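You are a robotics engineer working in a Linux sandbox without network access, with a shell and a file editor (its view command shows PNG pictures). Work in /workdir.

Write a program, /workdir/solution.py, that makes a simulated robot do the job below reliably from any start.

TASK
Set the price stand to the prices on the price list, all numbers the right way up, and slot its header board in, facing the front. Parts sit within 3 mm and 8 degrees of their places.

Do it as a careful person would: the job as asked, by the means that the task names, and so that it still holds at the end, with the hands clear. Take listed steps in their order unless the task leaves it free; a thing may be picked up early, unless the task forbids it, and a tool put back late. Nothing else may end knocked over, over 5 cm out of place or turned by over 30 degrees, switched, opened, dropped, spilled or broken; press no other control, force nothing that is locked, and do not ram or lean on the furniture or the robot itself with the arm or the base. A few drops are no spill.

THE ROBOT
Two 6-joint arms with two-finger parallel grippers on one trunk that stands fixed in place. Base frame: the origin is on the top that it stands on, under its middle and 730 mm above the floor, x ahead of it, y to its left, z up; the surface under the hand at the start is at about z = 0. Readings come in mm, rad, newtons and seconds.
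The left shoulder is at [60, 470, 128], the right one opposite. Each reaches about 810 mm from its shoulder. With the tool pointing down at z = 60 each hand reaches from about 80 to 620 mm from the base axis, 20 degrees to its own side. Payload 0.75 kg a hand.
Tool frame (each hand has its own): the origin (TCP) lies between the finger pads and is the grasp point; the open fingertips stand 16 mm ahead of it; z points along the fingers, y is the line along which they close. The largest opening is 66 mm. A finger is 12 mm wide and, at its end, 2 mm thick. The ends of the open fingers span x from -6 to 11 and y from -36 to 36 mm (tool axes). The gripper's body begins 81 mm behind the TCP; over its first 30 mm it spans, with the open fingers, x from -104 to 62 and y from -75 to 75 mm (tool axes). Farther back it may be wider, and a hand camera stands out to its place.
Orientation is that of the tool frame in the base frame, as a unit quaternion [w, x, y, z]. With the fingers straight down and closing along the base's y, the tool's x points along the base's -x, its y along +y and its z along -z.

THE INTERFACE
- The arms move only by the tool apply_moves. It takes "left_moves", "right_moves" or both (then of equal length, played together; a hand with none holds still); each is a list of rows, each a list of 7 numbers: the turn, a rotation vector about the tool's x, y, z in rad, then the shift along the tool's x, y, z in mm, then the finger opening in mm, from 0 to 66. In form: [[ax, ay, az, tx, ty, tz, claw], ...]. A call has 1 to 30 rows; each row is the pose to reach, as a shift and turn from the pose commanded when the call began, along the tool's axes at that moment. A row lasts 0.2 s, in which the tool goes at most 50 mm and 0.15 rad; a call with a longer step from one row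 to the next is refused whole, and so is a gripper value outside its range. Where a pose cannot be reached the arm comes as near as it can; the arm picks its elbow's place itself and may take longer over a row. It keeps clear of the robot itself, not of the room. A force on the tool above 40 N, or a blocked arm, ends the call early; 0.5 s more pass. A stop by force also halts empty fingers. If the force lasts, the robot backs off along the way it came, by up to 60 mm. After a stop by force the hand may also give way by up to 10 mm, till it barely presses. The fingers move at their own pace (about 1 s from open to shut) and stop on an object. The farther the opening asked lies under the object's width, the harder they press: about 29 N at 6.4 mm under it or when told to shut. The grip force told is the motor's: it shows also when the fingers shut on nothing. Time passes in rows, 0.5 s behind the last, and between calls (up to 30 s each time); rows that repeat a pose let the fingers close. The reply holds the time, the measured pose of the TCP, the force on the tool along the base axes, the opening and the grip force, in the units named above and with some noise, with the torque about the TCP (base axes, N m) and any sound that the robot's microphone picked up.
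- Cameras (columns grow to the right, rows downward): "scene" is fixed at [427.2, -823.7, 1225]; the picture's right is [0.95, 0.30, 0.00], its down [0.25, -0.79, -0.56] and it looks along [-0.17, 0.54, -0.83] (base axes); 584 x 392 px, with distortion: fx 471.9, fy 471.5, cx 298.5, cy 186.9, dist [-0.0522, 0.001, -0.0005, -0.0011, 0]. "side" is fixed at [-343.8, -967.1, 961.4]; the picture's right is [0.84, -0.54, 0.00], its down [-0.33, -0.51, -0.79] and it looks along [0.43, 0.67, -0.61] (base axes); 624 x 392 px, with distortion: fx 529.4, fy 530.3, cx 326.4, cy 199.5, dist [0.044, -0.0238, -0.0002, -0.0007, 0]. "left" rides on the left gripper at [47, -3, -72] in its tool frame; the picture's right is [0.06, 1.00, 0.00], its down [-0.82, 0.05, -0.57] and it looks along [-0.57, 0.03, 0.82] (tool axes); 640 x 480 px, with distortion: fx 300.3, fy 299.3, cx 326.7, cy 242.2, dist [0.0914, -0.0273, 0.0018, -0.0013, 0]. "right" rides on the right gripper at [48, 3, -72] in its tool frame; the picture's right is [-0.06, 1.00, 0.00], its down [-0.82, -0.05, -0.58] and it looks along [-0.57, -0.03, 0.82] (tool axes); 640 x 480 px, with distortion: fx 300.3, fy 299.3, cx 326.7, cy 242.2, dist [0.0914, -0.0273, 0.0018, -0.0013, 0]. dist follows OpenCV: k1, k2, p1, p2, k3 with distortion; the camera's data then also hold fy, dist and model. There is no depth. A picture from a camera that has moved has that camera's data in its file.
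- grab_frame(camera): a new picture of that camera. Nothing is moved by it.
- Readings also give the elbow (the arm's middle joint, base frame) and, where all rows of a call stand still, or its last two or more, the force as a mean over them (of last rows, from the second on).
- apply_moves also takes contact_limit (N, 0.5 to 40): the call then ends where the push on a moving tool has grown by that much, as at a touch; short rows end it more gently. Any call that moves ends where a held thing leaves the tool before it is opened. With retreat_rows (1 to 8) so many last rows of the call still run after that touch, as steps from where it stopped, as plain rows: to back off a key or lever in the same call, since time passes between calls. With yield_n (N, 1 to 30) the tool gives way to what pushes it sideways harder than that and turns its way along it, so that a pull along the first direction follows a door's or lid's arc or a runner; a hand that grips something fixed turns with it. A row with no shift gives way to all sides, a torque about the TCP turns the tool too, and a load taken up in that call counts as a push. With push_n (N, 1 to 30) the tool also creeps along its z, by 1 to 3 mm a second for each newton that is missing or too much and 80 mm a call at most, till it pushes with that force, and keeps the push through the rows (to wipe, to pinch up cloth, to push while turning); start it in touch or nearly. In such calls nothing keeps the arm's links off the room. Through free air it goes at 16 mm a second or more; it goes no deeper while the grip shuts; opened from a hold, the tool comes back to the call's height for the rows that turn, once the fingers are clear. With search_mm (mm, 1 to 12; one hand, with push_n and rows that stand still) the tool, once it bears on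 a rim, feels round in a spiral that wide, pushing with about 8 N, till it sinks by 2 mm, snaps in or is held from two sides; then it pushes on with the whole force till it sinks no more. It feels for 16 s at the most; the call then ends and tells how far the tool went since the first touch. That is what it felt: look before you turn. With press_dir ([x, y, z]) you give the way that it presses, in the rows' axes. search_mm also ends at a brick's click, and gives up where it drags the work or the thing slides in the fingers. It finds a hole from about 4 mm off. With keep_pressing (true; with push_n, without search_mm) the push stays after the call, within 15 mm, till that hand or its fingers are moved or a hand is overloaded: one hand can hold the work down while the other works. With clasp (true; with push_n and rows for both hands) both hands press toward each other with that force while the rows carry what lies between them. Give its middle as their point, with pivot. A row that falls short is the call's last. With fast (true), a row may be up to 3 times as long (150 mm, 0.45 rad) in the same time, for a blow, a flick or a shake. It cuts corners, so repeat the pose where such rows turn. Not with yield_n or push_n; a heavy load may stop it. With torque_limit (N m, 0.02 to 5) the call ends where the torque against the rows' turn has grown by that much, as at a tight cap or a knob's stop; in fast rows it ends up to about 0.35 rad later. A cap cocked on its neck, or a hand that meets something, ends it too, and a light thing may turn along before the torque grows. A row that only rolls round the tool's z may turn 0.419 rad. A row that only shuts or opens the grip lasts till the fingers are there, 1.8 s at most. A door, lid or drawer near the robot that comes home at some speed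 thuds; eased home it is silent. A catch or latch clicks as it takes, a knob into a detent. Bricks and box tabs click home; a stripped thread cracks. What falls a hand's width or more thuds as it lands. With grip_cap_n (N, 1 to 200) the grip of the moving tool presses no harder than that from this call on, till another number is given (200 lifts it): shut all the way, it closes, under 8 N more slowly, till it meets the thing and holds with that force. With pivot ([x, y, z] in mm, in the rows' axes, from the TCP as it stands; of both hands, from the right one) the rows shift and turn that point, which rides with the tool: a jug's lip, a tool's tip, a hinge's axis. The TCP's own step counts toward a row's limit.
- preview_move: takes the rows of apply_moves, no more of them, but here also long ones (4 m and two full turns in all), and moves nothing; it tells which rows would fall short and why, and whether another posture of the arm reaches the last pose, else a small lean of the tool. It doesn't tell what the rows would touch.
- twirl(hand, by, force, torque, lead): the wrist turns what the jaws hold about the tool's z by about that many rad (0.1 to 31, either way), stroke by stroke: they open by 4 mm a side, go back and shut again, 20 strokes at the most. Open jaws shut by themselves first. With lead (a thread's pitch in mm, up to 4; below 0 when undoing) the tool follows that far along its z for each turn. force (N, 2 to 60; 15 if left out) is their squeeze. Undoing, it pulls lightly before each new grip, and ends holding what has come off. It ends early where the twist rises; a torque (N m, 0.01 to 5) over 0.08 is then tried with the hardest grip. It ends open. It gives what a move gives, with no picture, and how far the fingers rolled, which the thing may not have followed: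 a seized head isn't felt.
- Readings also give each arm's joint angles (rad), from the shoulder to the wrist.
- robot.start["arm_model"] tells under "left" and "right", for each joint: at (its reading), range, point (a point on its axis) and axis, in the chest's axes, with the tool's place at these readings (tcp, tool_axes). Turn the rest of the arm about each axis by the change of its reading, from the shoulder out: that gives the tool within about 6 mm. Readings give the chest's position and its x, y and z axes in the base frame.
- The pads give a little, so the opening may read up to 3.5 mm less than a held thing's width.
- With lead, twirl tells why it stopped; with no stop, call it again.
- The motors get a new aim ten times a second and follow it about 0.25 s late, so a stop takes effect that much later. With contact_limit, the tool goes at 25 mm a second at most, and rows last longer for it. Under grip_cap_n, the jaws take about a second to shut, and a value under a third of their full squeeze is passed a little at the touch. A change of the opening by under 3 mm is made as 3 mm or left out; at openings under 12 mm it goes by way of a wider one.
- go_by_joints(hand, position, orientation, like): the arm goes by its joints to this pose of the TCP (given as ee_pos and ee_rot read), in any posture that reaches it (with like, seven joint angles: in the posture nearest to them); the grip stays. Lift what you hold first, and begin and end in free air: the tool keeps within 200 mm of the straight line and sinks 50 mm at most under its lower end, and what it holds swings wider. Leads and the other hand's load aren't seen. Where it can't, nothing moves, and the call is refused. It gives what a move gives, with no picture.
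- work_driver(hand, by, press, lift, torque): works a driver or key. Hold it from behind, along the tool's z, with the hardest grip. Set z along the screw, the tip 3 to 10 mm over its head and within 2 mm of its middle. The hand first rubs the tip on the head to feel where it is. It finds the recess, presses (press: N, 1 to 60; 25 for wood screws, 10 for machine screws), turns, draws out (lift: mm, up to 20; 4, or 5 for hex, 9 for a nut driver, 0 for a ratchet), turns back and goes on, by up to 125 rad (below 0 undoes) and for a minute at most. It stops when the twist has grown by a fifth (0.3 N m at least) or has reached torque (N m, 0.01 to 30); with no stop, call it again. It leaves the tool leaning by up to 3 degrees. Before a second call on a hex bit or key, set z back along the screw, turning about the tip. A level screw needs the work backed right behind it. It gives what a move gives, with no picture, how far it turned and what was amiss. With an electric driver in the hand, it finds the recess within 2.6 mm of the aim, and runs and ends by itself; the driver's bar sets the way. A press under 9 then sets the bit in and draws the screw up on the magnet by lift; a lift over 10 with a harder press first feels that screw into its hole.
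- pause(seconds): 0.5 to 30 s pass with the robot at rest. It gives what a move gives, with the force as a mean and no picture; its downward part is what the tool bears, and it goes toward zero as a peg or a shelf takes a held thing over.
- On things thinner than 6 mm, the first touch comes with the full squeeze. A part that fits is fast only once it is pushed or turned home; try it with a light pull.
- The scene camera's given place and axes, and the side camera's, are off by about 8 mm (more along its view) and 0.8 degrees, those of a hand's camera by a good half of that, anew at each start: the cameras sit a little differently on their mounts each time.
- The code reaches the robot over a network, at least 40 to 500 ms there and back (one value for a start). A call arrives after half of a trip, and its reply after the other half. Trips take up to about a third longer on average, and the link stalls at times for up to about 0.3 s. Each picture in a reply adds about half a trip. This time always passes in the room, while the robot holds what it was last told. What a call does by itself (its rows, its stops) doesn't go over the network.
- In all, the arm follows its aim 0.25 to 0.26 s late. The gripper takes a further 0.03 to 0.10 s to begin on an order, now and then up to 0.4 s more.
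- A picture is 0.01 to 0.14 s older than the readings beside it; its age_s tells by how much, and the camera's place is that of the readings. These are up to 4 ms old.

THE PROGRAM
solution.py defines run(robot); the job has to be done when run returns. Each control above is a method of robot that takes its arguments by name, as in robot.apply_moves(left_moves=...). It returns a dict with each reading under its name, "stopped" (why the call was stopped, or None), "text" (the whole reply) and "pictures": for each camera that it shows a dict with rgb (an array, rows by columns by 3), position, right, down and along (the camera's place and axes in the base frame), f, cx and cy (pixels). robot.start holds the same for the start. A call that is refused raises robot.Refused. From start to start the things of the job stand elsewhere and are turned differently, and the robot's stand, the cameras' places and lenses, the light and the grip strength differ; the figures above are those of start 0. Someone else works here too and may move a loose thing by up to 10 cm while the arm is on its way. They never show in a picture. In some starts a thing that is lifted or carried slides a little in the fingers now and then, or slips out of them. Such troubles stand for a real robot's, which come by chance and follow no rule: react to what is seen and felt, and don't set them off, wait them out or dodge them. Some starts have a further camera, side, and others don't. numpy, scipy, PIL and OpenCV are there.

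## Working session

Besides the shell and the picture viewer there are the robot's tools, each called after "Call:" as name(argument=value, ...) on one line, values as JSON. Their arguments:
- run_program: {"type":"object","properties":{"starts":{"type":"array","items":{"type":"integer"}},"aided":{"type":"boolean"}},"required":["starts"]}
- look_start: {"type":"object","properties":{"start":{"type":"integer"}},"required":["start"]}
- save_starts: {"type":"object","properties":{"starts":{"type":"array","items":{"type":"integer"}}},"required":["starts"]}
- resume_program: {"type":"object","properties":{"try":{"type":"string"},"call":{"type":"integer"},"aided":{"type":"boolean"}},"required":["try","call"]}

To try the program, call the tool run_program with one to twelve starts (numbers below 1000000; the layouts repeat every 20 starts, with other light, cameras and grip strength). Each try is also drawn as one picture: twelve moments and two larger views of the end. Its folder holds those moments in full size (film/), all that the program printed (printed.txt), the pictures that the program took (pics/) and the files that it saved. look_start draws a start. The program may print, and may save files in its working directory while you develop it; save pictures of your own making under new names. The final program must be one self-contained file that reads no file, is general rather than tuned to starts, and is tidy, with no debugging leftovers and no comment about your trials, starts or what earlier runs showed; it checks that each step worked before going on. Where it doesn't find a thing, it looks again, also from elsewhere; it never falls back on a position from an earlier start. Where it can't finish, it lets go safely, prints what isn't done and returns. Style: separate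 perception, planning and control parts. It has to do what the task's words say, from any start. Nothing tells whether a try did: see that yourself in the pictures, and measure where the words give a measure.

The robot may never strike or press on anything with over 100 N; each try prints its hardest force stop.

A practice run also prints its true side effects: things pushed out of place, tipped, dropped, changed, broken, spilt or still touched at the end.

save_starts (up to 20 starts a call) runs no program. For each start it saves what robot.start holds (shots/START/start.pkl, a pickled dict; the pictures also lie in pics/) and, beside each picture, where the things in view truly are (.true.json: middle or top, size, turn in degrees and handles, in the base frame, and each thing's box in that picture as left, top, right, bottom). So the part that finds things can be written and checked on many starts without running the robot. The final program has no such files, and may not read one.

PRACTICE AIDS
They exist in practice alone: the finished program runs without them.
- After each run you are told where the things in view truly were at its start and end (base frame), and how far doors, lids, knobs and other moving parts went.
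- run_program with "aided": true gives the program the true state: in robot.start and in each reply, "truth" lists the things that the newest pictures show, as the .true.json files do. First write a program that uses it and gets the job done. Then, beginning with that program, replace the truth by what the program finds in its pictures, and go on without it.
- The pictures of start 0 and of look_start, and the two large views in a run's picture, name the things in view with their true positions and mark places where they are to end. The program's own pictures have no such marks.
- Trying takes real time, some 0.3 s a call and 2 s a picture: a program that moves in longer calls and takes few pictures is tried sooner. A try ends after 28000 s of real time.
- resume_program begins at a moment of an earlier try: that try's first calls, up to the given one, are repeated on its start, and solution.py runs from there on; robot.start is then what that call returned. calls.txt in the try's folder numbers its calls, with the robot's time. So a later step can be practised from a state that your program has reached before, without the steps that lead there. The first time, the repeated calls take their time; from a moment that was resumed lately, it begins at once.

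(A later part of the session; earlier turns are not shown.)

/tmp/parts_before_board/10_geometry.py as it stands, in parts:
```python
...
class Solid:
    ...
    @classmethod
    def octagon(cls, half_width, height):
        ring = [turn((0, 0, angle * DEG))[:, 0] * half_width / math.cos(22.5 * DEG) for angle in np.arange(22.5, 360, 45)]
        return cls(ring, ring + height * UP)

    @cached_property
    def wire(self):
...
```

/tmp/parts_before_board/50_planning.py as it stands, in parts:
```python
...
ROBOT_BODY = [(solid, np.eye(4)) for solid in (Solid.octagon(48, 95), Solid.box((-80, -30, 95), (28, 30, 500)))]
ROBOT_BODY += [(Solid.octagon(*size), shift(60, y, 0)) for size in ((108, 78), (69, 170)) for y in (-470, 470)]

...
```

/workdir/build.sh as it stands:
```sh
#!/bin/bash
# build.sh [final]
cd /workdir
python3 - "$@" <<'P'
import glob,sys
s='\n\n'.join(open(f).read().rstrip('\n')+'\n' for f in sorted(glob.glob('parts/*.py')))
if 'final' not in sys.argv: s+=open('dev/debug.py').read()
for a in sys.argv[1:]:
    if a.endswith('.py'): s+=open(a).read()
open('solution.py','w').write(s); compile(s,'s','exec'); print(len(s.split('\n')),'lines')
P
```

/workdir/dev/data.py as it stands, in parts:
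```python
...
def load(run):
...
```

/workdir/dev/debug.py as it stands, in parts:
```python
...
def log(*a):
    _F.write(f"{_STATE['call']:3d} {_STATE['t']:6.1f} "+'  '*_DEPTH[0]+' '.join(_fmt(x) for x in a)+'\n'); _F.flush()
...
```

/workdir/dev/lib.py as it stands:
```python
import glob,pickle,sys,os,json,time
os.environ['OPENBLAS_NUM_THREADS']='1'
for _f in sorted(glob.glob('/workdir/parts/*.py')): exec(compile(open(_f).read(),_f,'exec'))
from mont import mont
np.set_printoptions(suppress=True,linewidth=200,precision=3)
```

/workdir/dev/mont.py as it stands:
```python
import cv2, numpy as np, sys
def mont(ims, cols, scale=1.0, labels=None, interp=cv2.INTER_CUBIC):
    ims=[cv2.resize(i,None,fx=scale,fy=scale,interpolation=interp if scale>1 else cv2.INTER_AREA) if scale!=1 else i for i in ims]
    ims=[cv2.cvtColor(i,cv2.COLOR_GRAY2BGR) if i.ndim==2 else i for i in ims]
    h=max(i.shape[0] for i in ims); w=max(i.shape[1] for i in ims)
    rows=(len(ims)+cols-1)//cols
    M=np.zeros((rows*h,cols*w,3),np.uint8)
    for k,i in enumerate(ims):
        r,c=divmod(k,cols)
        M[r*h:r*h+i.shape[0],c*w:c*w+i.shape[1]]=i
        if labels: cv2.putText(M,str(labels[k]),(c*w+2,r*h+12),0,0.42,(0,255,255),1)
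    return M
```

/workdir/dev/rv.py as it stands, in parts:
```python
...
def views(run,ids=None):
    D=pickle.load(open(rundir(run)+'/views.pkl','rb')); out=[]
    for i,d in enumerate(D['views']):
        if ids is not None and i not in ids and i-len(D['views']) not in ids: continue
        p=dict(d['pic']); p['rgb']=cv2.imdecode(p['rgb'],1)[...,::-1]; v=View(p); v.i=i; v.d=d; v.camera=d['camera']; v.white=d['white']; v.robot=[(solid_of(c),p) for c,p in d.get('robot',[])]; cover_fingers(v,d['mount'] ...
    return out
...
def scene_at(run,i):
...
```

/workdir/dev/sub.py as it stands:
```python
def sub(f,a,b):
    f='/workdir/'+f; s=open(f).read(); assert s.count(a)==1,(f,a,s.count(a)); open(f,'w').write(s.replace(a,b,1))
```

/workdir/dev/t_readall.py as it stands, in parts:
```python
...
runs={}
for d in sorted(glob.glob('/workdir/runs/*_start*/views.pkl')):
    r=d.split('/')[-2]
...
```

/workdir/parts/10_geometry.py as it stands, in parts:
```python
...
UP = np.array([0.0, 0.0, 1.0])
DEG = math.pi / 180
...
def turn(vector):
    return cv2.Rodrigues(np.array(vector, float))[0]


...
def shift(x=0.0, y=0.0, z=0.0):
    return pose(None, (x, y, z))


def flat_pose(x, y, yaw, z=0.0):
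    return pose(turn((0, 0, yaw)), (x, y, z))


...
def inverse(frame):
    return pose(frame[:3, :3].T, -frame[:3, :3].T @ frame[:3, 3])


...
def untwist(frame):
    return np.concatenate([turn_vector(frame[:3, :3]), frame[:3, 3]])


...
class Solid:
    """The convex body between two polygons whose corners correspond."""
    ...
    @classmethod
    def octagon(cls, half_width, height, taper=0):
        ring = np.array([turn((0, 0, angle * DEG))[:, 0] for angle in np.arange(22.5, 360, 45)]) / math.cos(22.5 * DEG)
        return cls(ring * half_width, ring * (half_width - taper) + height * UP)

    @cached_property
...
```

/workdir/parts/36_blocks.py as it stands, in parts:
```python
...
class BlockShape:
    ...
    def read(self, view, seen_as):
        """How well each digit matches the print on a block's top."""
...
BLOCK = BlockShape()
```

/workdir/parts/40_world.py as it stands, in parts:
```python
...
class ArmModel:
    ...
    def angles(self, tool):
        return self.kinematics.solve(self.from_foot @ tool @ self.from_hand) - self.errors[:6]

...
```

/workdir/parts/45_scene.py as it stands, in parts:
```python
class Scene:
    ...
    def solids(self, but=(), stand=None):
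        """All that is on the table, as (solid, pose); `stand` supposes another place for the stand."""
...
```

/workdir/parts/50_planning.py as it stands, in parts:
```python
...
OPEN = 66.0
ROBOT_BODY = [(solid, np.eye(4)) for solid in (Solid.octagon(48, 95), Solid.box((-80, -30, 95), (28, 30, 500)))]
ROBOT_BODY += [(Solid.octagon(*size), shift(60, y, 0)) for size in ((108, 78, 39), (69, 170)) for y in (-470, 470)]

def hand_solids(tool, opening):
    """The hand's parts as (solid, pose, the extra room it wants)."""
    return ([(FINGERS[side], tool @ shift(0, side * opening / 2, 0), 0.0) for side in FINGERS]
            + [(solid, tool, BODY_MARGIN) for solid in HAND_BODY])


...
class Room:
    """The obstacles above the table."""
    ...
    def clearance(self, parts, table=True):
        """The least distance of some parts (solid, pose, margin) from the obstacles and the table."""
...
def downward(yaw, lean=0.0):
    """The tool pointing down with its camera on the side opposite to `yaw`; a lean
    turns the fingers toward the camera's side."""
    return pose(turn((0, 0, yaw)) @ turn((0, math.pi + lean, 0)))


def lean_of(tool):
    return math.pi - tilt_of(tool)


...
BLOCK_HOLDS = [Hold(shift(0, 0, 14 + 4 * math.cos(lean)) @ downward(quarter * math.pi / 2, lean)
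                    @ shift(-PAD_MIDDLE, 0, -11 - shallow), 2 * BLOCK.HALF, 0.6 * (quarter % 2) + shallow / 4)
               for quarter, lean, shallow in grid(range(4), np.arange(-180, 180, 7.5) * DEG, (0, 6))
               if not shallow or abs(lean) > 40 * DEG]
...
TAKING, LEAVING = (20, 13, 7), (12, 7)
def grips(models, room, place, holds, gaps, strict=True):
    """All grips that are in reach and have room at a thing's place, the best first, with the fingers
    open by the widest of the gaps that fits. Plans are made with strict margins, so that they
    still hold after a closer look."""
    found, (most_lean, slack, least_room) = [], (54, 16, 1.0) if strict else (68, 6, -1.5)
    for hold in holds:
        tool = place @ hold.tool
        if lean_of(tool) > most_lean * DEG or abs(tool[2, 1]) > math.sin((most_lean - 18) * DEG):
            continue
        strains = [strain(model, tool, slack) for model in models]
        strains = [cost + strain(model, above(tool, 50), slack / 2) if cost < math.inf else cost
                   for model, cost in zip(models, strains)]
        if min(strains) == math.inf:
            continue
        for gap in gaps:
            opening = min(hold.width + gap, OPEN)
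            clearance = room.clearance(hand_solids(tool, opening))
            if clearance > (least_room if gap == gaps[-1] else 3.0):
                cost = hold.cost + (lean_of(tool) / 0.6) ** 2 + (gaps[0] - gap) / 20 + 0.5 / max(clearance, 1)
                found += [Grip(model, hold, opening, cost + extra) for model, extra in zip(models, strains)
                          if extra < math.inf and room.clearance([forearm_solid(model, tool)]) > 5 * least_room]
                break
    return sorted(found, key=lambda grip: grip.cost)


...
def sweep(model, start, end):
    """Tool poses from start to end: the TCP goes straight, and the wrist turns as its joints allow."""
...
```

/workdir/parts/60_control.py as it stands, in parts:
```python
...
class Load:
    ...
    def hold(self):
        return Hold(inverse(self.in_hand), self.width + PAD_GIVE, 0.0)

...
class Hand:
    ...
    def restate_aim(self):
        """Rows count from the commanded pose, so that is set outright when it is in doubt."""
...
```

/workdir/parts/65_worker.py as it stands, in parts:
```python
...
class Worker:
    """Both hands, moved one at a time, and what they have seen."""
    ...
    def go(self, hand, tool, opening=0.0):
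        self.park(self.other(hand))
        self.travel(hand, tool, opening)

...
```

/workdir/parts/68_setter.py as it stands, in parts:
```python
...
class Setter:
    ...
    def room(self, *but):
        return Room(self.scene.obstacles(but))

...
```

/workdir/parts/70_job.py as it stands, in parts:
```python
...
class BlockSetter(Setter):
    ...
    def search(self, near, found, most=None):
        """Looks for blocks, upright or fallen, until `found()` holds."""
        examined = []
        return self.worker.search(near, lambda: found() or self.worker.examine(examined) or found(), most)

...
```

```bash
cd /workdir && grep -E "choose|REMARK right" runs/039_start1020/log.txt | sed -n 8,24p | cut -c1-330; echo; grep -c "STOPPED" runs/039_start1020/log.txt; grep -E "choose" runs/039_start1020/log.txt | tail -6 | cut -c1-200; n=$(grep -n "REMARK right" runs/039_start1020/log.txt | head -1 | cut -d: -f1); sed -n "$((n-6)),$((n+10))p" runs/039_start1020/log.txt | cut -c1-200
```

```text
153  342.2 < choose = [<0 P(330.1,-403.7,-0.0 yaw-75.6 tilt0.0)> [2 0] T(G(R P(2.4,0.0,29.0 yaw180.0 tilt180.0) o42.0 c0.04) o29.0 c0.39 via None)] 
169  375.0 < choose = [<6 P(280.6,67.4,-0.0 yaw37.3 tilt0.0)> [2 1] T(G(R P(-5.2,0.0,27.9 yaw-0.0 tilt165.0) o42.0 c0.24) o29.0 c0.82 via None)] 
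186  414.8 < choose = [<2 P(178.9,-422.5,0.0 yaw-116.3 tilt0.0)> [1 1] T(G(R P(-5.2,0.0,27.9 yaw-0.0 tilt165.0) o42.0 c0.35) o29.0 c0.92 via None)] 
187  420.9   REMARK right hand out of reach, approached as far as the arm can: row 18 (row 18: the arm would meet the robot's body; short by 5.0 mm and 0.017 rad)
188  422.6 < choose = [<0 P(108.4,130.0,-0.0 yaw11.5 tilt0.0)> [1 0] T(G(R P(-0.0,-0.5,29.1 yaw-90.0 tilt165.0) o42.0 c1.10) o34.0 c2.02 via None)] 
208  467.3 < choose = [<2 P(179.0,-422.6,0.0 yaw-116.3 tilt0.0)> [0 2] T(G(R P(-5.2,0.0,27.9 yaw-0.0 tilt165.0) o42.0 c1.35) o29.0 c1.92 via None)] 
209  472.2   REMARK right hand out of reach, approached as far as the arm can: row 15 (row 15: the arm would meet the robot's body; short by 4.0 mm and 0.017 rad)
210  473.9 < choose = [<2 P(179.0,-422.6,0.0 yaw-116.3 tilt0.0)> [1 1] T(G(R P(-7.6,0.0,25.8 yaw-0.0 tilt150.0) o42.0 c0.92) o29.0 c2.13 via None)] 
214  480.1   REMARK right hand out of reach, approached as far as the arm can: row 4 (row 4: the arm would meet the robot's body; short by 5.0 mm and 0.07 rad)
215  481.8 < choose = [<0 P(455.0,92.4,-0.1 yaw-162.8 tilt0.0)> [0 0] T(G(L P(3.8,0.0,28.6 yaw180.0 tilt172.5) o42.0 c0.11) o34.0 c0.84 via P(216.0,32.0,0.0 yaw180.0 tilt0.0))] 
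234  520.3 < choose = [<0 P(215.2,32.3,-0.0 yaw179.9 tilt0.0)> [0 0] T(G(R P(2.4,0.0,29.0 yaw180.0 tilt180.0) o42.0 c0.04) o29.0 c0.39 via None)] 
252  566.3 < choose = [<2 P(178.6,-422.8,0.0 yaw-116.2 tilt0.0)> [0 2] T(G(R P(0.0,5.2,27.9 yaw-90.0 tilt165.0) o35.0 c1.30) o34.0 c2.59 via P(248.0,-416.0,0.0 yaw45.0 tilt0.0))] cpu1.1
253  572.7   REMARK right hand out of reach, approached as far as the arm can: row 20 (row 20: the arm would meet the robot's body; short by 6.0 mm and 0.0 rad)
254  574.5 < choose = [<2 P(178.6,-422.8,0.0 yaw-116.2 tilt0.0)> [0 2] T(G(R P(-5.2,0.0,27.9 yaw-0.0 tilt165.0) o35.0 c2.67) o29.0 c3.25 via None)] 
258  583.8   REMARK right hand out of reach, approached as far as the arm can: row 20 (row 20: the arm would meet the robot's body; short by 15.0 mm and 0.017 rad)
259  585.5 < choose = [<2 P(178.6,-422.8,0.0 yaw-116.2 tilt0.0)> [0 2] T(G(R P(-7.6,0.0,25.8 yaw-0.0 tilt150.0) o35.0 c2.24) o29.0 c3.44 via None)] cpu1.1
263  592.2   REMARK right hand out of reach, approached as far as the arm can: row 4 (row 4: the arm would meet the robot's body; short by 16.0 mm and 0.105 rad)

1
510 1137.5   < choose = None 
512 1142.2   < choose = None 
512 1142.2   < choose = None 
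514 1147.4   < choose = [<2 P(147.9,-20.7,-0.0 yaw171.2 tilt0.0)> [0 2] T(G(R P(-2.4,0.0,29.0 yaw-0.0 tilt180.0) o42.0 c0.04) o29.0 c0.39 via None)] 
514 1147.4 < choose = [<2 P(147.9,-20.7,-0.0 yaw171.2 tilt0.0)> [0 2] T(G(R P(-2.4,0.0,29.0 yaw-0.0 tilt180.0) o42.0 c0.04) o29.0 c0.39 via None)] 
534 1189.4 < choose = None 
186  414.8     sees price stand slip [0.0, 0.1, 0.0] [-0.9, -0.2, 0.0]
186  414.8 < insert = None cpu1.4
186  414.8     block track 6 Fit(80/80 P(1.1,-31.8,147.0 yaw-94.8 tilt159.1)) [0.2, 0.5, 0.4, -0.3, -0.1, -1.1] 0.99
186  414.8 < block_in_hole [2 1] = True 
186  414.8 < choose = [<2 P(178.9,-422.5,0.0 yaw-116.3 tilt0.0)> [1 1] T(G(R P(-5.2,0.0,27.9 yaw-0.0 tilt165.0) o42.0 c0.35) o29.0 c0.92 via None)] 
186  414.8 > take <2 P(178.9,-422.5,0.0 yaw-116.3 tilt0.0)> G(R P(-5.2,0.0,27.9 yaw-0.0 tilt165.0) o42.0 c0.35)
187  420.9   REMARK right hand out of reach, approached as far as the arm can: row 18 (row 18: the arm would meet the robot's body; short by 5.0 mm and 0.017 rad)
188  422.6   . follow r P(181.2,-417.9,71.9 yaw-116.3 tilt165.0) err [2.6, 3.9, 2.4] 0.83 F [4.0, 5.0, 1.0] w 41.90
188  422.6   !!! Setback the arm was stopped
188  422.6 < choose = [<0 P(108.4,130.0,-0.0 yaw11.5 tilt0.0)> [1 0] T(G(R P(-0.0,-0.5,29.1 yaw-90.0 tilt165.0) o42.0 c1.10) o34.0 c2.02 via None)] 
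188  422.6 > take <0 P(108.4,130.0,-0.0 yaw11.5 tilt0.0)> G(R P(-0.0,-0.5,29.1 yaw-90.0 tilt165.0) o42.0 c1.10)
189  425.2   . follow r P(183.7,-414.0,99.3 yaw-115.6 tilt165.3) err [1.7, -0.1, 0.5] 0.35 F [-1.0, 1.0, -5.0] w 41.90
193  438.9   . follow r P(108.5,129.5,73.1 yaw-78.5 tilt165.0) err [-0.7, -2.3, -3.3] 0.48 F [-0.0, -3.0, 2.0] w 41.90
194  438.9   PIC 39 right
194  438.9     sees 0 slip [0.1, 0.0, -0.1] [0.2, -0.8, -0.1]
195  441.3   . follow r P(108.4,129.4,59.1 yaw-78.8 tilt165.0) err [-0.7, -2.4, -5.7] 1.02 F [-2.0, -8.0, 1.0] w 41.90
196  443.2   . steer r P(108.4,129.4,49.1 yaw-78.8 tilt165.0) err [0.4, 1.3, 0.9] 1.43 F [-3.0, -16.0, -0.0] w 41.90
```

```bash
cd /workdir && cat dev/p_prev.py | head -40; grep -E "> take <2|REMARK right|Setback|< take" runs/039_start1020/log.txt | sed -n '/take <2 P(178/,$p' | awk '/> take/{printf "\n%s %s %s %s %s",$1,$(NF-4),$(NF-3),$(NF-2),$(NF-1)} /REMARK/{printf " REFUSED"} /Setback/{printf " %s",$(NF)} /< take/{printf " OK"}' | cut -c1-90 | awk 'NR>5' | tail -42
```

```text
def _run(robot):
    W=Worker(robot); rng=np.random.default_rng(1); rec=[]
    for h in W.hands: h.restate_aim()
    h=W.hands[0]; W.go(h,shift(300,-250,120)@downward(math.pi/2),42); K=h.kinematics
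    for n in range(900):
        while True:
            c=np.array([60,-470,0]) if n%3 else np.zeros(3); a=rng.uniform(-.3,1.7) if n%3 else rng.uniform(-1.2,1.0); r=rng.uniform(110,230) if n%3 else rng.uniform(80,200)
            p=c+(r*math.cos(a),r*math.sin(a),rng.choice([28,28,70,120])); tool=shift(*p)@downward(rng.uniform(-3.14,3.14),rng.normal(0,.35))
            if strain(h.model,tool,6)<math.inf and Room([]).clearance(hand_solids(tool,42))>-12: break
        mid=shift(80*math.cos(a),80*math.sin(a),20)@tool
        rows=[[*untwist(inverse(h.aim)@t).tolist(),42.0] for t in sweep(h.model,h.aim,mid)[::-4][::-1]+[tool]]
        try: r=robot._r.preview_move(right_moves=rows); rec.append((tool,len(rows),{k:v for k,v in r.items() if k!='pictures'}))
        except robot.Refused as e: log('refused',str(e))
    _pk.dump(rec,open('prev.pkl','wb'))
279 P(-4.8,0.0,27.4 yaw180.0 tilt142.5) o35.0 REFUSED stopped
284 P(-5.2,0.0,27.9 yaw-0.0 tilt165.0) o35.0 REFUSED stopped
289 P(0.0,3.4,28.2 yaw90.0 tilt150.0) o29.0 REFUSED stopped
294 P(-7.6,0.0,25.8 yaw-0.0 tilt150.0) o35.0 REFUSED stopped
299 P(0.0,5.2,27.9 yaw-90.0 tilt165.0) o35.0 REFUSED stopped
304 P(0.0,7.6,25.8 yaw-90.0 tilt150.0) o35.0 REFUSED stopped
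309 P(-9.5,0.0,22.9 yaw-0.0 tilt135.0) o42.0 REFUSED stopped
314 P(-4.8,0.0,27.4 yaw180.0 tilt142.5) o35.0 REFUSED stopped
319 P(-5.2,0.0,27.9 yaw-0.0 tilt165.0) o35.0 REFUSED stopped
324 P(0.0,3.4,28.2 yaw90.0 tilt150.0) o29.0 REFUSED stopped
329 P(-7.6,0.0,25.8 yaw-0.0 tilt150.0) o35.0 REFUSED stopped
334 P(0.0,5.2,27.9 yaw-90.0 tilt165.0) o35.0 REFUSED stopped
339 P(0.0,7.6,25.8 yaw-90.0 tilt150.0) o35.0 REFUSED stopped
344 P(-9.5,0.0,22.9 yaw-0.0 tilt135.0) o42.0 REFUSED stopped
349 P(-4.8,0.0,27.4 yaw180.0 tilt142.5) o35.0 REFUSED stopped
354 P(-5.2,0.0,27.9 yaw-0.0 tilt165.0) o35.0 REFUSED stopped
359 P(0.0,3.4,28.2 yaw90.0 tilt150.0) o29.0 REFUSED stopped
364 P(-7.6,0.0,25.8 yaw-0.0 tilt150.0) o35.0 REFUSED stopped
369 P(0.0,5.2,27.9 yaw-90.0 tilt165.0) o35.0 REFUSED stopped
374 P(0.0,7.6,25.8 yaw-90.0 tilt150.0) o35.0 REFUSED stopped
379 P(-9.5,0.0,22.9 yaw-0.0 tilt135.0) o42.0 REFUSED stopped
384 P(-4.8,0.0,27.4 yaw180.0 tilt142.5) o35.0 REFUSED stopped
389 P(-5.2,0.0,27.9 yaw-0.0 tilt165.0) o35.0 REFUSED stopped
394 P(0.0,3.4,28.2 yaw90.0 tilt150.0) o29.0 REFUSED stopped
399 P(-7.6,0.0,25.8 yaw-0.0 tilt150.0) o35.0 REFUSED stopped
404 P(0.0,5.2,27.9 yaw-90.0 tilt165.0) o35.0 REFUSED stopped
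409 P(0.0,7.6,25.8 yaw-90.0 tilt150.0) o35.0 REFUSED stopped
414 P(-9.5,0.0,22.9 yaw-0.0 tilt135.0) o42.0 REFUSED stopped
419 P(-4.8,0.0,27.4 yaw180.0 tilt142.5) o35.0 REFUSED stopped
424 P(-5.2,0.0,27.9 yaw-0.0 tilt165.0) o35.0 REFUSED stopped
429 P(0.0,3.4,28.2 yaw90.0 tilt150.0) o29.0 REFUSED stopped
434 P(-7.6,0.0,25.8 yaw-0.0 tilt150.0) o35.0 REFUSED stopped
439 P(0.0,5.2,27.9 yaw-90.0 tilt165.0) o35.0 REFUSED stopped
444 P(0.0,7.6,25.8 yaw-90.0 tilt150.0) o35.0 REFUSED stopped
449 P(-9.5,0.0,22.9 yaw-0.0 tilt135.0) o42.0 REFUSED stopped
454 P(-4.8,0.0,27.4 yaw180.0 tilt142.5) o35.0 REFUSED stopped
459 P(-5.2,0.0,27.9 yaw-0.0 tilt165.0) o35.0 REFUSED stopped
464 P(0.0,3.4,28.2 yaw90.0 tilt150.0) o29.0 REFUSED stopped
469 P(-7.6,0.0,25.8 yaw-0.0 tilt150.0) o35.0 REFUSED stopped
474 P(0.0,10.3,30.5 yaw90.0 tilt135.0) o29.0 OK
492 P(2.4,0.0,29.0 yaw180.0 tilt180.0) o42.0 OK
514 P(-2.4,0.0,29.0 yaw-0.0 tilt180.0) o42.0 OK OK
```

```bash
cd /workdir && cat > dev/p_prev2.py <<'P'

def _run(robot):
    W=Worker(robot); rng=np.random.default_rng(2); rec=[]
    for h in W.hands: h.restate_aim()
    h=W.hands[0]; W.go(h,shift(300,-330,150)@downward(math.pi/2),29)
    for n in range(26):
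        a=rng.uniform(0,1.3); r=rng.uniform(120,138); place=flat_pose(60+r*math.cos(a),-470+r*math.sin(a),rng.uniform(0,6.28))
        if Room([(Solid.octagon(102,10),shift(60,-470,0))],()).clearance([(BLOCK.solid,place,0)],table=False)<1: continue
        gs=grips([h.model],Room([]),place,BLOCK_HOLDS,(7,),strict=False)
        for g in gs:
            tool=place@g.hold.tool; mid=shift(80*math.cos(a),80*math.sin(a),60)@tool
            if Room([(Solid.octagon(108,78),shift(60,-470,0))],()).clearance(hand_solids(tool,g.opening),table=False)<-9: continue
            rows=[[*untwist(inverse(h.aim)@t).tolist(),g.opening] for t in sweep(h.model,h.aim,mid)[::-6][::-1]+[tool]]
            try: r_=robot._r.preview_move(right_moves=rows); rec.append((n,place,tool,g.opening,len(rows),{k:v for k,v in r_.items() if k!='pictures'}))
            except robot.Refused as e: log('refused',str(e))
    _pk.dump(rec,open('prev.pkl','wb'))
P
./build.sh dev/p_prev2.py
```

```text
2959 lines
```

Call:
run_program(starts=[1], aided=true)

```text
start 1: the program ran to its end; ended at 46 s after 323 calls; force stops 0; side effects: none; picture: runs/040_start1/film.png
truly, at the start (base frame, mm): price stand middle [355.0, 11.0, 28.0], turned 175.0 degrees; number two block middle [185.0, -182.0, 16.0], turned -98.0 degrees; number seven block middle [274.0, -226.0, 16.0], turned 22.0 degrees; number zero block middle [241.0, -291.0, 16.0], turned -69.0 degrees; number three block middle [158.0, 222.0, 16.0], turned -68.0 degrees; number two block middle [153.0, 86.0, 16.0], turned -161.0 degrees; number zero block middle [199.0, -105.0, 16.0], turned 11.0 degrees; number eight block middle [363.0, 169.0, 16.0], turned -91.0 degrees; number six block middle [202.0, 156.0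, 16.0], turned -23.0 degrees; number zero block middle [324.0, 285.0, 16.0], turned -31.0 degrees; number one block middle [225.0, -159.0, 16.0], turned -3.0 degrees; number zero block middle [439.0, 235.0, 16.0], turned -166.0 degrees; number eight block middle [293.0, -159.0, 16.0], turned -124.0 degrees; number zero block middle [330.0, -261.0, 16.0], turned -57.0 degrees; header board middle [433.0, -233.0, 39.0], turned -79.0 degrees; number nine block middle [345.0, -165.0, 16.0], turned -89.0 degrees
truly, at the end (base frame, mm): price stand middle [355.0, 11.0, 28.0], turned 175.0 degrees; number two block middle [185.0, -182.0, 16.0], turned -98.0 degrees; number seven block middle [274.0, -226.0, 16.0], turned 22.0 degrees; number zero block middle [241.0, -291.0, 16.0], turned -69.0 degrees; number three block middle [158.0, 222.0, 16.0], turned -68.0 degrees; number two block middle [153.0, 86.0, 16.0], turned -161.0 degrees; number zero block middle [199.0, -105.0, 16.0], turned 11.0 degrees; number eight block middle [363.0, 169.0, 16.0], turned -91.0 degrees; number six block middle [202.0, 156.0, 16.0], turned -23.0 degrees; number zero block middle [324.0, 285.0, 16.0], turned -31.0 degrees; number one block middle [225.0, -159.0, 16.0], turned -3.0 degrees; number zero block middle [439.0, 235.0, 16.0], turned -166.0 degrees; number eight block middle [293.0, -159.0, 16.0], turned -124.0 degrees; number zero block middle [330.0, -261.0, 16.0], turned -57.0 degrees; header board middle [433.0, -233.0, 39.0], turned -79.0 degrees; white bonbon middle [300.0, -411.0, 14.0], turned -81.0 degrees
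```

```bash
cd /workdir/dev && cat > t_prev2.py <<'P'
from lib import *
import re,collections
R=pickle.load(open('../runs/040_start1/prev.pkl','rb')); print(len(R),R[0][-1]); print(next(r[-1] for r in R if 'body' not in r[-1]['text']))
base=shift(60,-470,0); room=Room([(Solid.octagon(108,78),base),(Solid.octagon(69,170),base)],())
H=collections.defaultdict(lambda:[0,0]); per=collections.defaultdict(list)
for n,place,tool,o,k,r in R:
    ok=not re.search(rf'row {k}\b',r['text']); c=room.clearance(hand_solids(tool,o),table=False)
    H[int(c//2*2)][ok]+=1; per[n].append((round(float(c),1),ok,round(lean_of(tool)/DEG),place))
print(sorted(H.items()))
for n,l in per.items():
    l.sort(key=lambda x:-x[0]); p=l[0][3]
    print(n,round(math.hypot(p[0,3]-60,p[1,3]+470)),' '.join(f"{c}/{le}{'+' if ok else 'x'}" for c,ok,le,_ in l[:14]))
P
python3 t_prev2.py | cut -c1-400
```

```text
317 {'stopped': None, 'text': 'every row is in reach', 'every row is in reach': '', 'truth': [{'name': 'price stand', 'centre': [355.0, 11.0, 28.0], 'size': [216.0, 218.0, 56.0], 'yaw': 175.0, 'tilt': 0, 'foot_top_z': [0.0, 56.0]}, {'name': 'number two block', 'centre': [185.0, -182.0, 16.0], 'size': [22.0, 22.0, 32.0], 'yaw': -98.0, 'tilt': 0, 'foot_top_z': [0.0, 32.0]}, {'name': 'number seven bl
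{'stopped': None, 'text': 'every row is in reach', 'every row is in reach': '', 'truth': [{'name': 'price stand', 'centre': [355.0, 11.0, 28.0], 'size': [216.0, 218.0, 56.0], 'yaw': 175.0, 'tilt': 0, 'foot_top_z': [0.0, 56.0]}, {'name': 'number two block', 'centre': [185.0, -182.0, 16.0], 'size': [22.0, 22.0, 32.0], 'yaw': -98.0, 'tilt': 0, 'foot_top_z': [0.0, 32.0]}, {'name': 'number seven block'
[(-10, [7, 1]), (-8, [21, 1]), (-6, [15, 2]), (-4, [9, 6]), (-2, [13, 28]), (0, [4, 14]), (2, [2, 32]), (4, [1, 21]), (6, [0, 28]), (8, [0, 29]), (10, [0, 20]), (12, [0, 34]), (14, [0, 13]), (16, [0, 13]), (18, [0, 1]), (20, [0, 2])]
0 125 7.8/45+ 4.5/23+ 4.3/30+ 4.1/38+ 4.0/45+ 3.8/15+
1 131 16.8/45+ 13.1/22+ 12.8/30+ 12.6/37+ 12.6/45+ 6.9/15+ -0.1/7x -8.8/60+
2 121 4.0/45+ 0.4/22+ 0.1/30+ -0.1/38+ -0.2/45+ -0.5/15+
3 130 16.4/45+ 12.7/22+ 12.5/30+ 12.3/37+ 12.2/45+ 7.2/15+ -0.8/7+
4 132 13.7/52+ 13.2/45+ 13.2/45+ 9.3/30+ 9.2/37+ 9.2/38+ 9.2/52+ 9.1/45+ 9.1/45+ 8.1/30+ 7.3/22+ 1.2/60+ 0.3/52+ 0.0/15x
5 137 20.7/45+ 17.0/30+ 16.8/37+ 16.8/45+ 15.8/30+ 11.3/22+ 4.9/15+ -0.2/60+ -0.7/52+ -1.0/7+ -2.0/45x -3.2/45x -6.4/30x -6.7/52x
6 123 5.6/45+ 2.5/23+ 2.4/15x 2.3/30+ 2.2/38+ 2.1/45+
7 136 15.4/52+ 15.0/45+ 15.0/45+ 12.6/60+ 11.6/52+ 11.5/45+ 11.5/45+ 10.7/37+ 9.6/38+ 7.7/30+ 7.7/30+ 7.3/52+ 6.8/45+ 4.3/45+
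8 137 12.4/60+ 11.8/52+ 11.3/45+ 11.3/45+ 8.5/60+ 7.6/22+ 7.4/52+ 7.3/30+ 7.3/30+ 7.2/38+ 7.2/38+ 7.2/52+ 7.1/45+ 7.1/45+
9 122 8.2/45+ 4.5/22x 4.2/30+ 4.0/37+ 3.9/45+ -0.7/15x
10 136 14.6/60+ 14.1/52+ 13.5/45+ 13.5/45+ 9.8/37+ 9.8/38+ 9.8/52+ 9.7/45+ 9.7/45+ 9.0/30+ 8.2/30+ 6.6/60+ 6.3/52+ 5.1/45+
11 132 13.9/45+ 10.5/15+ 9.2/22+ 9.0/45+ 8.3/30+ 8.0/37+ -0.3/7x
12 131 16.9/45+ 13.7/22+ 13.6/30+ 13.5/37+ 13.4/45+ 10.5/15+ 2.5/7+
13 136 20.5/45+ 16.9/23+ 15.9/30+ 14.5/38+ 14.5/45+ 14.4/15+ 5.8/8+
14 129 8.1/45+ 4.4/30+ 4.3/22+ 4.2/37+ 4.2/45+ 3.9/15+
15 129 3.9/60+ 3.4/60+ 3.3/52+ 2.9/52+ 2.8/45+ 2.8/45+ 2.4/45+ 2.4/45+ -0.9/22x -1.1/37x -1.1/38+ -1.1/52+ -1.2/30+ -1.2/45x
16 121 4.0/45+ 0.1/30+ -0.0/37+ -0.0/38+ -0.1/45+ -0.2/30+ -1.6/22x -7.4/15x
17 136 17.6/45+ 13.4/22+ 12.4/30+ 12.0/45+ 11.4/15+ 11.4/37+ 3.3/7+
18 138 18.2/45+ 15.1/23+ 14.4/30+ 13.5/15+ 13.4/45+ 13.1/38+ 5.8/8+
19 127 6.1/45+ 3.0/37+ 2.9/45+ 2.8/30+ 2.0/22+ -1.7/15+
20 123 -0.2/45+ -2.1/60+ -2.5/53x -3.5/38+ -3.5/45+ -3.5/38+ -4.2/30x -5.2/45x -5.5/23x -5.7/45x -7.8/15x -7.8/53x -8.3/45x -8.5/45x
21 120 0.3/45+ -3.3/37+ -3.4/30x -3.4/45+ -5.7/60x -6.6/22x -8.7/52x
22 128 15.0/45+ 11.3/22+ 11.0/30+ 10.8/37+ 10.8/45+ 6.9/15+ -0.4/7x
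23 129 12.1/45+ 8.4/30+ 8.2/37+ 8.2/45+ 8.0/30+ 4.2/22+ -1.4/60x -1.9/15+ -4.7/52x -7.3/45x -7.3/45x -7.4/52x -7.9/7x -8.5/45x
24 130 16.3/45+ 12.6/22+ 12.3/30+ 12.1/37+ 12.1/45+ 8.8/15+ 1.1/7x
25 137 17.0/60+ 16.5/52+ 16.0/45+ 16.0/45+ 13.9/60+ 12.7/52+ 12.6/45+ 12.4/45+ 11.9/38+ 10.9/52+ 10.4/38+ 9.8/45+ 9.8/45+ 8.9/52+
```

```bash
cd /workdir/dev && python3 - <<'P'
from sub import sub
sub('parts/10_geometry.py','''    def octagon(cls, half_width, height, taper=0):
        ring = np.array([turn((0, 0, angle * DEG))[:, 0] for angle in np.arange(22.5, 360, 45)]) / math.cos(22.5 * DEG)
        return cls(ring * half_width, ring * (half_width - taper) + height * UP)
''','''    def octagon(cls, half_width, height):
        ring = [turn((0, 0, angle * DEG))[:, 0] * half_width / math.cos(22.5 * DEG)
                for angle in np.arange(22.5, 360, 45)]
        return cls(ring, ring + height * UP)
''')
sub('parts/50_planning.py','((108, 78, 39), (69, 170))','((108, 78), (69, 170))')
sub('parts/50_planning.py','''ROBOT_BODY = [(solid''','''# The robot's own body, as wide as the berth that its arms keep from it.
ROBOT_BODY = [(solid''')
sub('parts/50_planning.py','''                cost = hold.cost + (lean_of(tool) / 0.6) ** 2 + (gaps[0] - gap) / 20 + 0.5 / max(clearance, 1)
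''','''                tightness = 0.5 / clearance if clearance > 1 else 1.5 - clearance
                cost = hold.cost + (lean_of(tool) / 0.6) ** 2 + (gaps[0] - gap) / 20 + tightness
''')
P
cat > t_near2.py <<'P'
from rv import *
for d in sorted(glob.glob('/workdir/runs/*_start*/views.pkl')):
    r=d.split('/')[-2]; n=r.split('start')[1]
    if not(n.isdigit() and int(n)%20==0 and 'survey' in open(d.replace('views.pkl','log.txt')).read(300)): continue
    try: S,M,_=scene_at(r,13)
    except Exception: continue
    th=min(S.blocks,key=lambda t:math.dist(t.place[:2,3],(184,-419))); m=M['right']; room=Room(S.solids([th])); o=[]
    for strict in (True,False):
        o.append([len(grips([m],room,shift(-.93*k,-.37*k)@th.place,BLOCK_HOLDS,TAKING,strict)) for k in (0,1,2,3,4,5,6)])
    t=th.place@BLOCK_HOLDS[24].tool
    print(r,th.place[:2,3].round(1).tolist(),'reading-true',(m.kinematics.tool(m.angles(t))-t)[:3,3].round(1).tolist(),o,m.kinematics.shoulder.round(1).tolist())
P
python3 t_near2.py
```

```text
012_start100 [179.8, -421.9] reading-true [0.0, 0.0, -0.0] [[4, 4, 0, 0, 0, 0, 0], [12, 6, 6, 6, 4, 1, 0]] [60.0, -470.0, 128.0]
022_start500 [180.3, -422.0] reading-true [0.0, 0.0, 0.0] [[4, 4, 1, 0, 0, 0, 0], [19, 6, 6, 6, 6, 2, 0]] [60.0, -470.0, 128.0]
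023_start500 [180.0, -421.9] reading-true [0.0, 0.0, 0.0] [[4, 4, 0, 0, 0, 0, 0], [13, 6, 6, 6, 6, 2, 0]] [60.0, -470.0, 128.0]
025_start600 [181.1, -422.2] reading-true [0.0, -0.0, -0.0] [[4, 4, 4, 0, 0, 0, 0], [19, 12, 6, 6, 6, 6, 1]] [60.0, -470.0, 128.0]
036_start900 [178.9, -422.0] reading-true [-0.0, -0.0, -0.0] [[4, 0, 0, 0, 0, 0, 0], [6, 6, 6, 4, 1, 0, 0]] [60.0, -470.0, 128.0]
039_start1020 [180.6, -421.9] reading-true [-0.0, -0.0, 0.0] [[4, 4, 2, 0, 0, 0, 0], [19, 6, 6, 6, 6, 4, 0]] [60.0, -470.0, 128.0]
```

```bash
cd /workdir && ./build.sh && awk 'length>120' parts/*.py | head; python3 -c "import ast;ast.parse(open('solution.py').read())"; wc -l solution.py; cat build.sh; cat dev/sm.sh
```

```text
2946 lines
2945 solution.py
#!/bin/bash
# build.sh [final]
cd /workdir
python3 - "$@" <<'P'
import glob,sys
s='\n\n'.join(open(f).read().rstrip('\n')+'\n' for f in sorted(glob.glob('parts/*.py')))
if 'final' not in sys.argv: s+=open('dev/debug.py').read()
for a in sys.argv[1:]:
    if a.endswith('.py'): s+=open(a).read()
open('solution.py','w').write(s); compile(s,'s','exec'); print(len(s.split('\n')),'lines')
P
#!/bin/bash
for d in /workdir/runs/$1*; do echo "== $(basename $d) takes $(grep -c '> take' $d/log.txt) relays $(grep -c '> set_down' $d/log.txt) steers $(grep -c " steer" $d/log.txt) looks $(grep -c '> look_at' $d/log.txt) $(grep END $d/log.txt)"; grep -E '!!!|STOPPED|REMARK|Traceback|Error' $d/log.txt | cut -c1-${2:-170} | uniq -c -f2 | head -${3:-14}; grep map_anew $d/log.txt | tail -n +3 | cut -c1-90; done
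```

Call:
run_program(starts=[1060,1080,1079,1066])

```text
start 1060: the program ran to its end; ended at 753 s after 324 calls; force stops 0; side effects: none; picture: runs/041_start1060/film.png
truly, at the start (base frame, mm): price stand middle [329.0, -97.0, 28.0], turned -78.0 degrees; number two block middle [184.0, -419.0, 16.0], turned -116.0 degrees; number seven block middle [298.0, -343.0, 16.0], turned 0.0 degrees; number zero block middle [335.0, -399.0, 16.0], turned -75.0 degrees; number three block middle [402.0, 139.0, 16.0], turned -47.0 degrees; number two block middle [151.0, -19.0, 16.0], turned 171.0 degrees; number zero block middle [130.0, -197.0, 16.0], turned 35.0 degrees; number eight block middle [393.0, 73.0, 16.0], turned -100.0 degrees; number six block middle [281.0, 70.0, 16.0], turned 38.0 degrees; number zero block middle [109.0, 132.0, 16.0], turned 12.0 degrees; number one block middle [170.0, -329.0, 16.0], turned 18.0 degrees; number zero block middle [455.0, 97.0, 16.0], turned -162.0 degrees; number eight block middle [223.0, -277.0, 16.0], turned -74.0 degrees; number zero block middle [362.0, -324.0, 16.0], turned -123.0 degrees; header board middle [449.0, -383.0, 39.0], turned -95.0 degrees; matcha bonbon middle [356.0, -511.0, 14.0], turned -90.0 degrees
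truly, at the end (base frame, mm): price stand middle [329.0, -97.0, 28.0], turned -78.0 degrees; number two block middle [301.0, -142.0, 34.0], turned -78.0 degrees; number seven block middle [254.0, -153.0, 25.0], turned -78.0 degrees; number zero block middle [308.0, -173.0, 34.0], turned -78.0 degrees; number three block middle [294.0, -113.0, 34.0], turned -77.0 degrees; number two block middle [248.0, -122.0, 25.0], turned -78.0 degrees; number zero block middle [402.0, -153.0, 52.0], turned -78.0 degrees; number eight block middle [341.0, -102.0, 43.0], turned -78.0 degrees; number six block middle [348.0, -132.0, 43.0], turned -78.0 degrees; number zero block middle [261.0, -183.0, 25.0], turned -78.0 degrees; number one block middle [382.0, -62.0, 52.0], turned -78.0 degrees; number zero block middle [355.0, -163.0, 43.0], turned -78.0 degrees; number eight block middle [395.0, -123.0, 52.0], turned -78.0 degrees; number zero block middle [389.0, -92.0, 52.0], turned -78.0 degrees; header board middle [423.0, -77.0, 75.0], turned -78.0 degrees; white bonbon middle [300.0, -511.0, 14.0], turned -81.0 degrees

start 1080: the program ran to its end; ended at 785 s after 337 calls; force stops 0; side effects: none; picture: runs/041_start1080/film.png
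truly, at the start (base frame, mm): price stand middle [329.0, -97.0, 28.0], turned -78.0 degrees; number two block middle [184.0, -419.0, 16.0], turned -116.0 degrees; number seven block middle [298.0, -343.0, 16.0], turned 0.0 degrees; number zero block middle [335.0, -399.0, 16.0], turned -75.0 degrees; number three block middle [402.0, 139.0, 16.0], turned -47.0 degrees; number two block middle [151.0, -19.0, 16.0], turned 171.0 degrees; number zero block middle [130.0, -197.0, 16.0], turned 35.0 degrees; number eight block middle [393.0, 74.0, 16.0], turned -100.0 degrees; number six block middle [281.0, 71.0, 16.0], turned 38.0 degrees; number zero block middle [109.0, 132.0, 16.0], turned 12.0 degrees; number one block middle [170.0, -329.0, 16.0], turned 18.0 degrees; number zero block middle [455.0, 97.0, 16.0], turned -162.0 degrees; number eight block middle [223.0, -277.0, 16.0], turned -74.0 degrees; number zero block middle [362.0, -323.0, 16.0], turned -123.0 degrees; header board middle [449.0, -383.0, 39.0], turned -95.0 degrees; dark bonbon middle [244.0, -511.0, 14.0], turned -92.0 degrees
truly, at the end (base frame, mm): price stand middle [330.0, -98.0, 28.0], turned -78.0 degrees; number two block middle [302.0, -144.0, 34.0], turned -78.0 degrees; number seven block middle [254.0, -154.0, 25.0], turned -78.0 degrees; number zero block middle [262.0, -184.0, 25.0], turned -78.0 degrees; number three block middle [295.0, -114.0, 34.0], turned -77.0 degrees; number two block middle [248.0, -124.0, 25.0], turned -78.0 degrees; number zero block middle [389.0, -94.0, 52.0], turned -78.0 degrees; number eight block middle [342.0, -103.0, 43.0], turned -78.0 degrees; number six block middle [349.0, -134.0, 43.0], turned -79.0 degrees; number zero block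 middle [309.0, -174.0, 34.0], turned -78.0 degrees; number one block middle [383.0, -63.0, 52.0], turned -78.0 degrees; number zero block middle [355.0, -164.0, 43.0], turned -78.0 degrees; number eight block middle [396.0, -124.0, 52.0], turned -78.0 degrees; number zero block middle [402.0, -154.0, 52.0], turned -78.0 degrees; header board middle [423.0, -79.0, 75.0], turned -78.0 degrees; white bonbon middle [300.0, -511.0, 14.0], turned -81.0 degrees

start 1079: the program ran to its end; ended at 674 s after 301 calls; force stops 0; side effects: none; picture: runs/041_start1079/film.png
truly, at the start (base frame, mm): price stand middle [280.0, -110.0, 28.0], turned -81.0 degrees; number two block middle [335.0, -368.0, 16.0], turned -90.0 degrees; number seven block middle [292.0, -306.0, 16.0], turned 13.0 degrees; number zero block middle [177.0, -277.0, 16.0], turned -66.0 degrees; number three block middle [329.0, 234.0, 16.0], turned -45.0 degrees; number two block middle [387.0, 101.0, 16.0], turned -163.0 degrees; number zero block middle [119.0, -201.0, 16.0], turned 0.0 degrees; number eight block middle [279.0, 47.0, 16.0], turned -114.0 degrees; number six block middle [199.0, 75.0, 16.0], turned 20.0 degrees; number zero block middle [255.0, 239.0, 16.0], turned 3.0 degrees; number one block middle [114.0, -291.0, 16.0], turned -6.0 degrees; number zero block middle [332.0, 63.0, 16.0], turned 141.0 degrees; number eight block middle [239.0, -289.0, 16.0], turned -107.0 degrees; number zero block middle [441.0, -242.0, 16.0], turned -89.0 degrees; header board middle [406.0, -373.0, 39.0], turned -95.0 degrees; number four block middle [285.0, 125.0, 16.0], turned -2.0 degrees
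truly, at the end (base frame, mm): price stand middle [281.0, -110.0, 28.0], turned -81.0 degrees; number two block middle [198.0, -131.0, 25.0], turned -82.0 degrees; number seven block middle [202.0, -161.0, 25.0], turned -81.0 degrees; number zero block middle [350.0, -170.0, 52.0], turned -82.0 degrees; number three block middle [245.0, -124.0, 34.0], turned -81.0 degrees; number two block middle [250.0, -155.0, 34.0], turned -81.0 degrees; number zero block middle [302.0, -178.0, 43.0], turned -82.0 degrees; number eight block middle [293.0, -117.0, 43.0], turned -82.0 degrees; number six block middle [297.0, -147.0, 43.0], turned -82.0 degrees; number zero block middle [340.0, -109.0, 52.0], turned -82.0 degrees; number one block middle [336.0, -78.0, 52.0], turned -82.0 degrees; number zero block middle [254.0, -185.0, 34.0], turned -82.0 degrees; number eight block middle [345.0, -140.0, 52.0], turned -81.0 degrees; number zero block middle [207.0, -192.0, 25.0], turned -81.0 degrees; header board middle [375.0, -96.0, 75.0], turned -81.0 degrees; white bonbon middle [300.0, -511.0, 14.0], turned -81.0 degrees

start 1066: the program ran to its end; ended at 631 s after 285 calls; force stops 0; side effects: none; picture: runs/041_start1066/film.png
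truly, at the start (base frame, mm): price stand middle [343.0, 0.0, 28.0], turned -102.0 degrees; number two block middle [133.0, -284.0, 16.0], turned -105.0 degrees; number seven block middle [299.0, -226.0, 16.0], turned 2.0 degrees; number zero block middle [189.0, -271.0, 16.0], turned -105.0 degrees; number three block middle [389.0, 310.0, 16.0], turned -60.0 degrees; number two block middle [286.0, 180.0, 16.0], turned 139.0 degrees; number zero block middle [113.0, -96.0, 16.0], turned 0.0 degrees; number eight block middle [453.0, 176.0, 16.0], turned -88.0 degrees; number six block middle [180.0, 152.0, 16.0], turned -18.0 degrees; number zero block middle [101.0, 269.0, 16.0], turned 19.0 degrees; number one block middle [163.0, -120.0, 16.0], turned -18.0 degrees; number zero block middle [398.0, 235.0, 16.0], turned -168.0 degrees; number eight block middle [173.0, -59.0, 16.0], turned -60.0 degrees; number zero block middle [354.0, -227.0, 16.0], turned -110.0 degrees; header board middle [436.0, -272.0, 39.0], turned -89.0 degrees; number nine block middle [345.0, -165.0, 16.0], turned -89.0 degrees
truly, at the end (base frame, mm): price stand middle [343.0, 0.0, 28.0], turned -102.0 degrees; number two block middle [259.0, 9.0, 25.0], turned -102.0 degrees; number seven block middle [252.0, -22.0, 25.0], turned -101.0 degrees; number zero block middle [293.0, -61.0, 34.0], turned -102.0 degrees; number three block middle [306.0, -1.0, 34.0], turned -102.0 degrees; number two block middle [300.0, -31.0, 34.0], turned -102.0 degrees; number zero block middle [387.0, -81.0, 52.0], turned -102.0 degrees; number eight block middle [393.0, -50.0, 52.0], turned -102.0 degrees; number six block middle [346.0, -41.0, 43.0], turned -101.0 degrees; number zero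 block middle [340.0, -71.0, 43.0], turned -101.0 degrees; number one block middle [406.0, 11.0, 52.0], turned -102.0 degrees; number zero block middle [400.0, -20.0, 52.0], turned -101.0 degrees; number eight block middle [352.0, -10.0, 43.0], turned -102.0 degrees; number zero block middle [246.0, -52.0, 25.0], turned -102.0 degrees; header board middle [438.0, -19.0, 75.0], turned -102.0 degrees; white bonbon middle [300.0, -411.0, 14.0], turned -81.0 degrees
```

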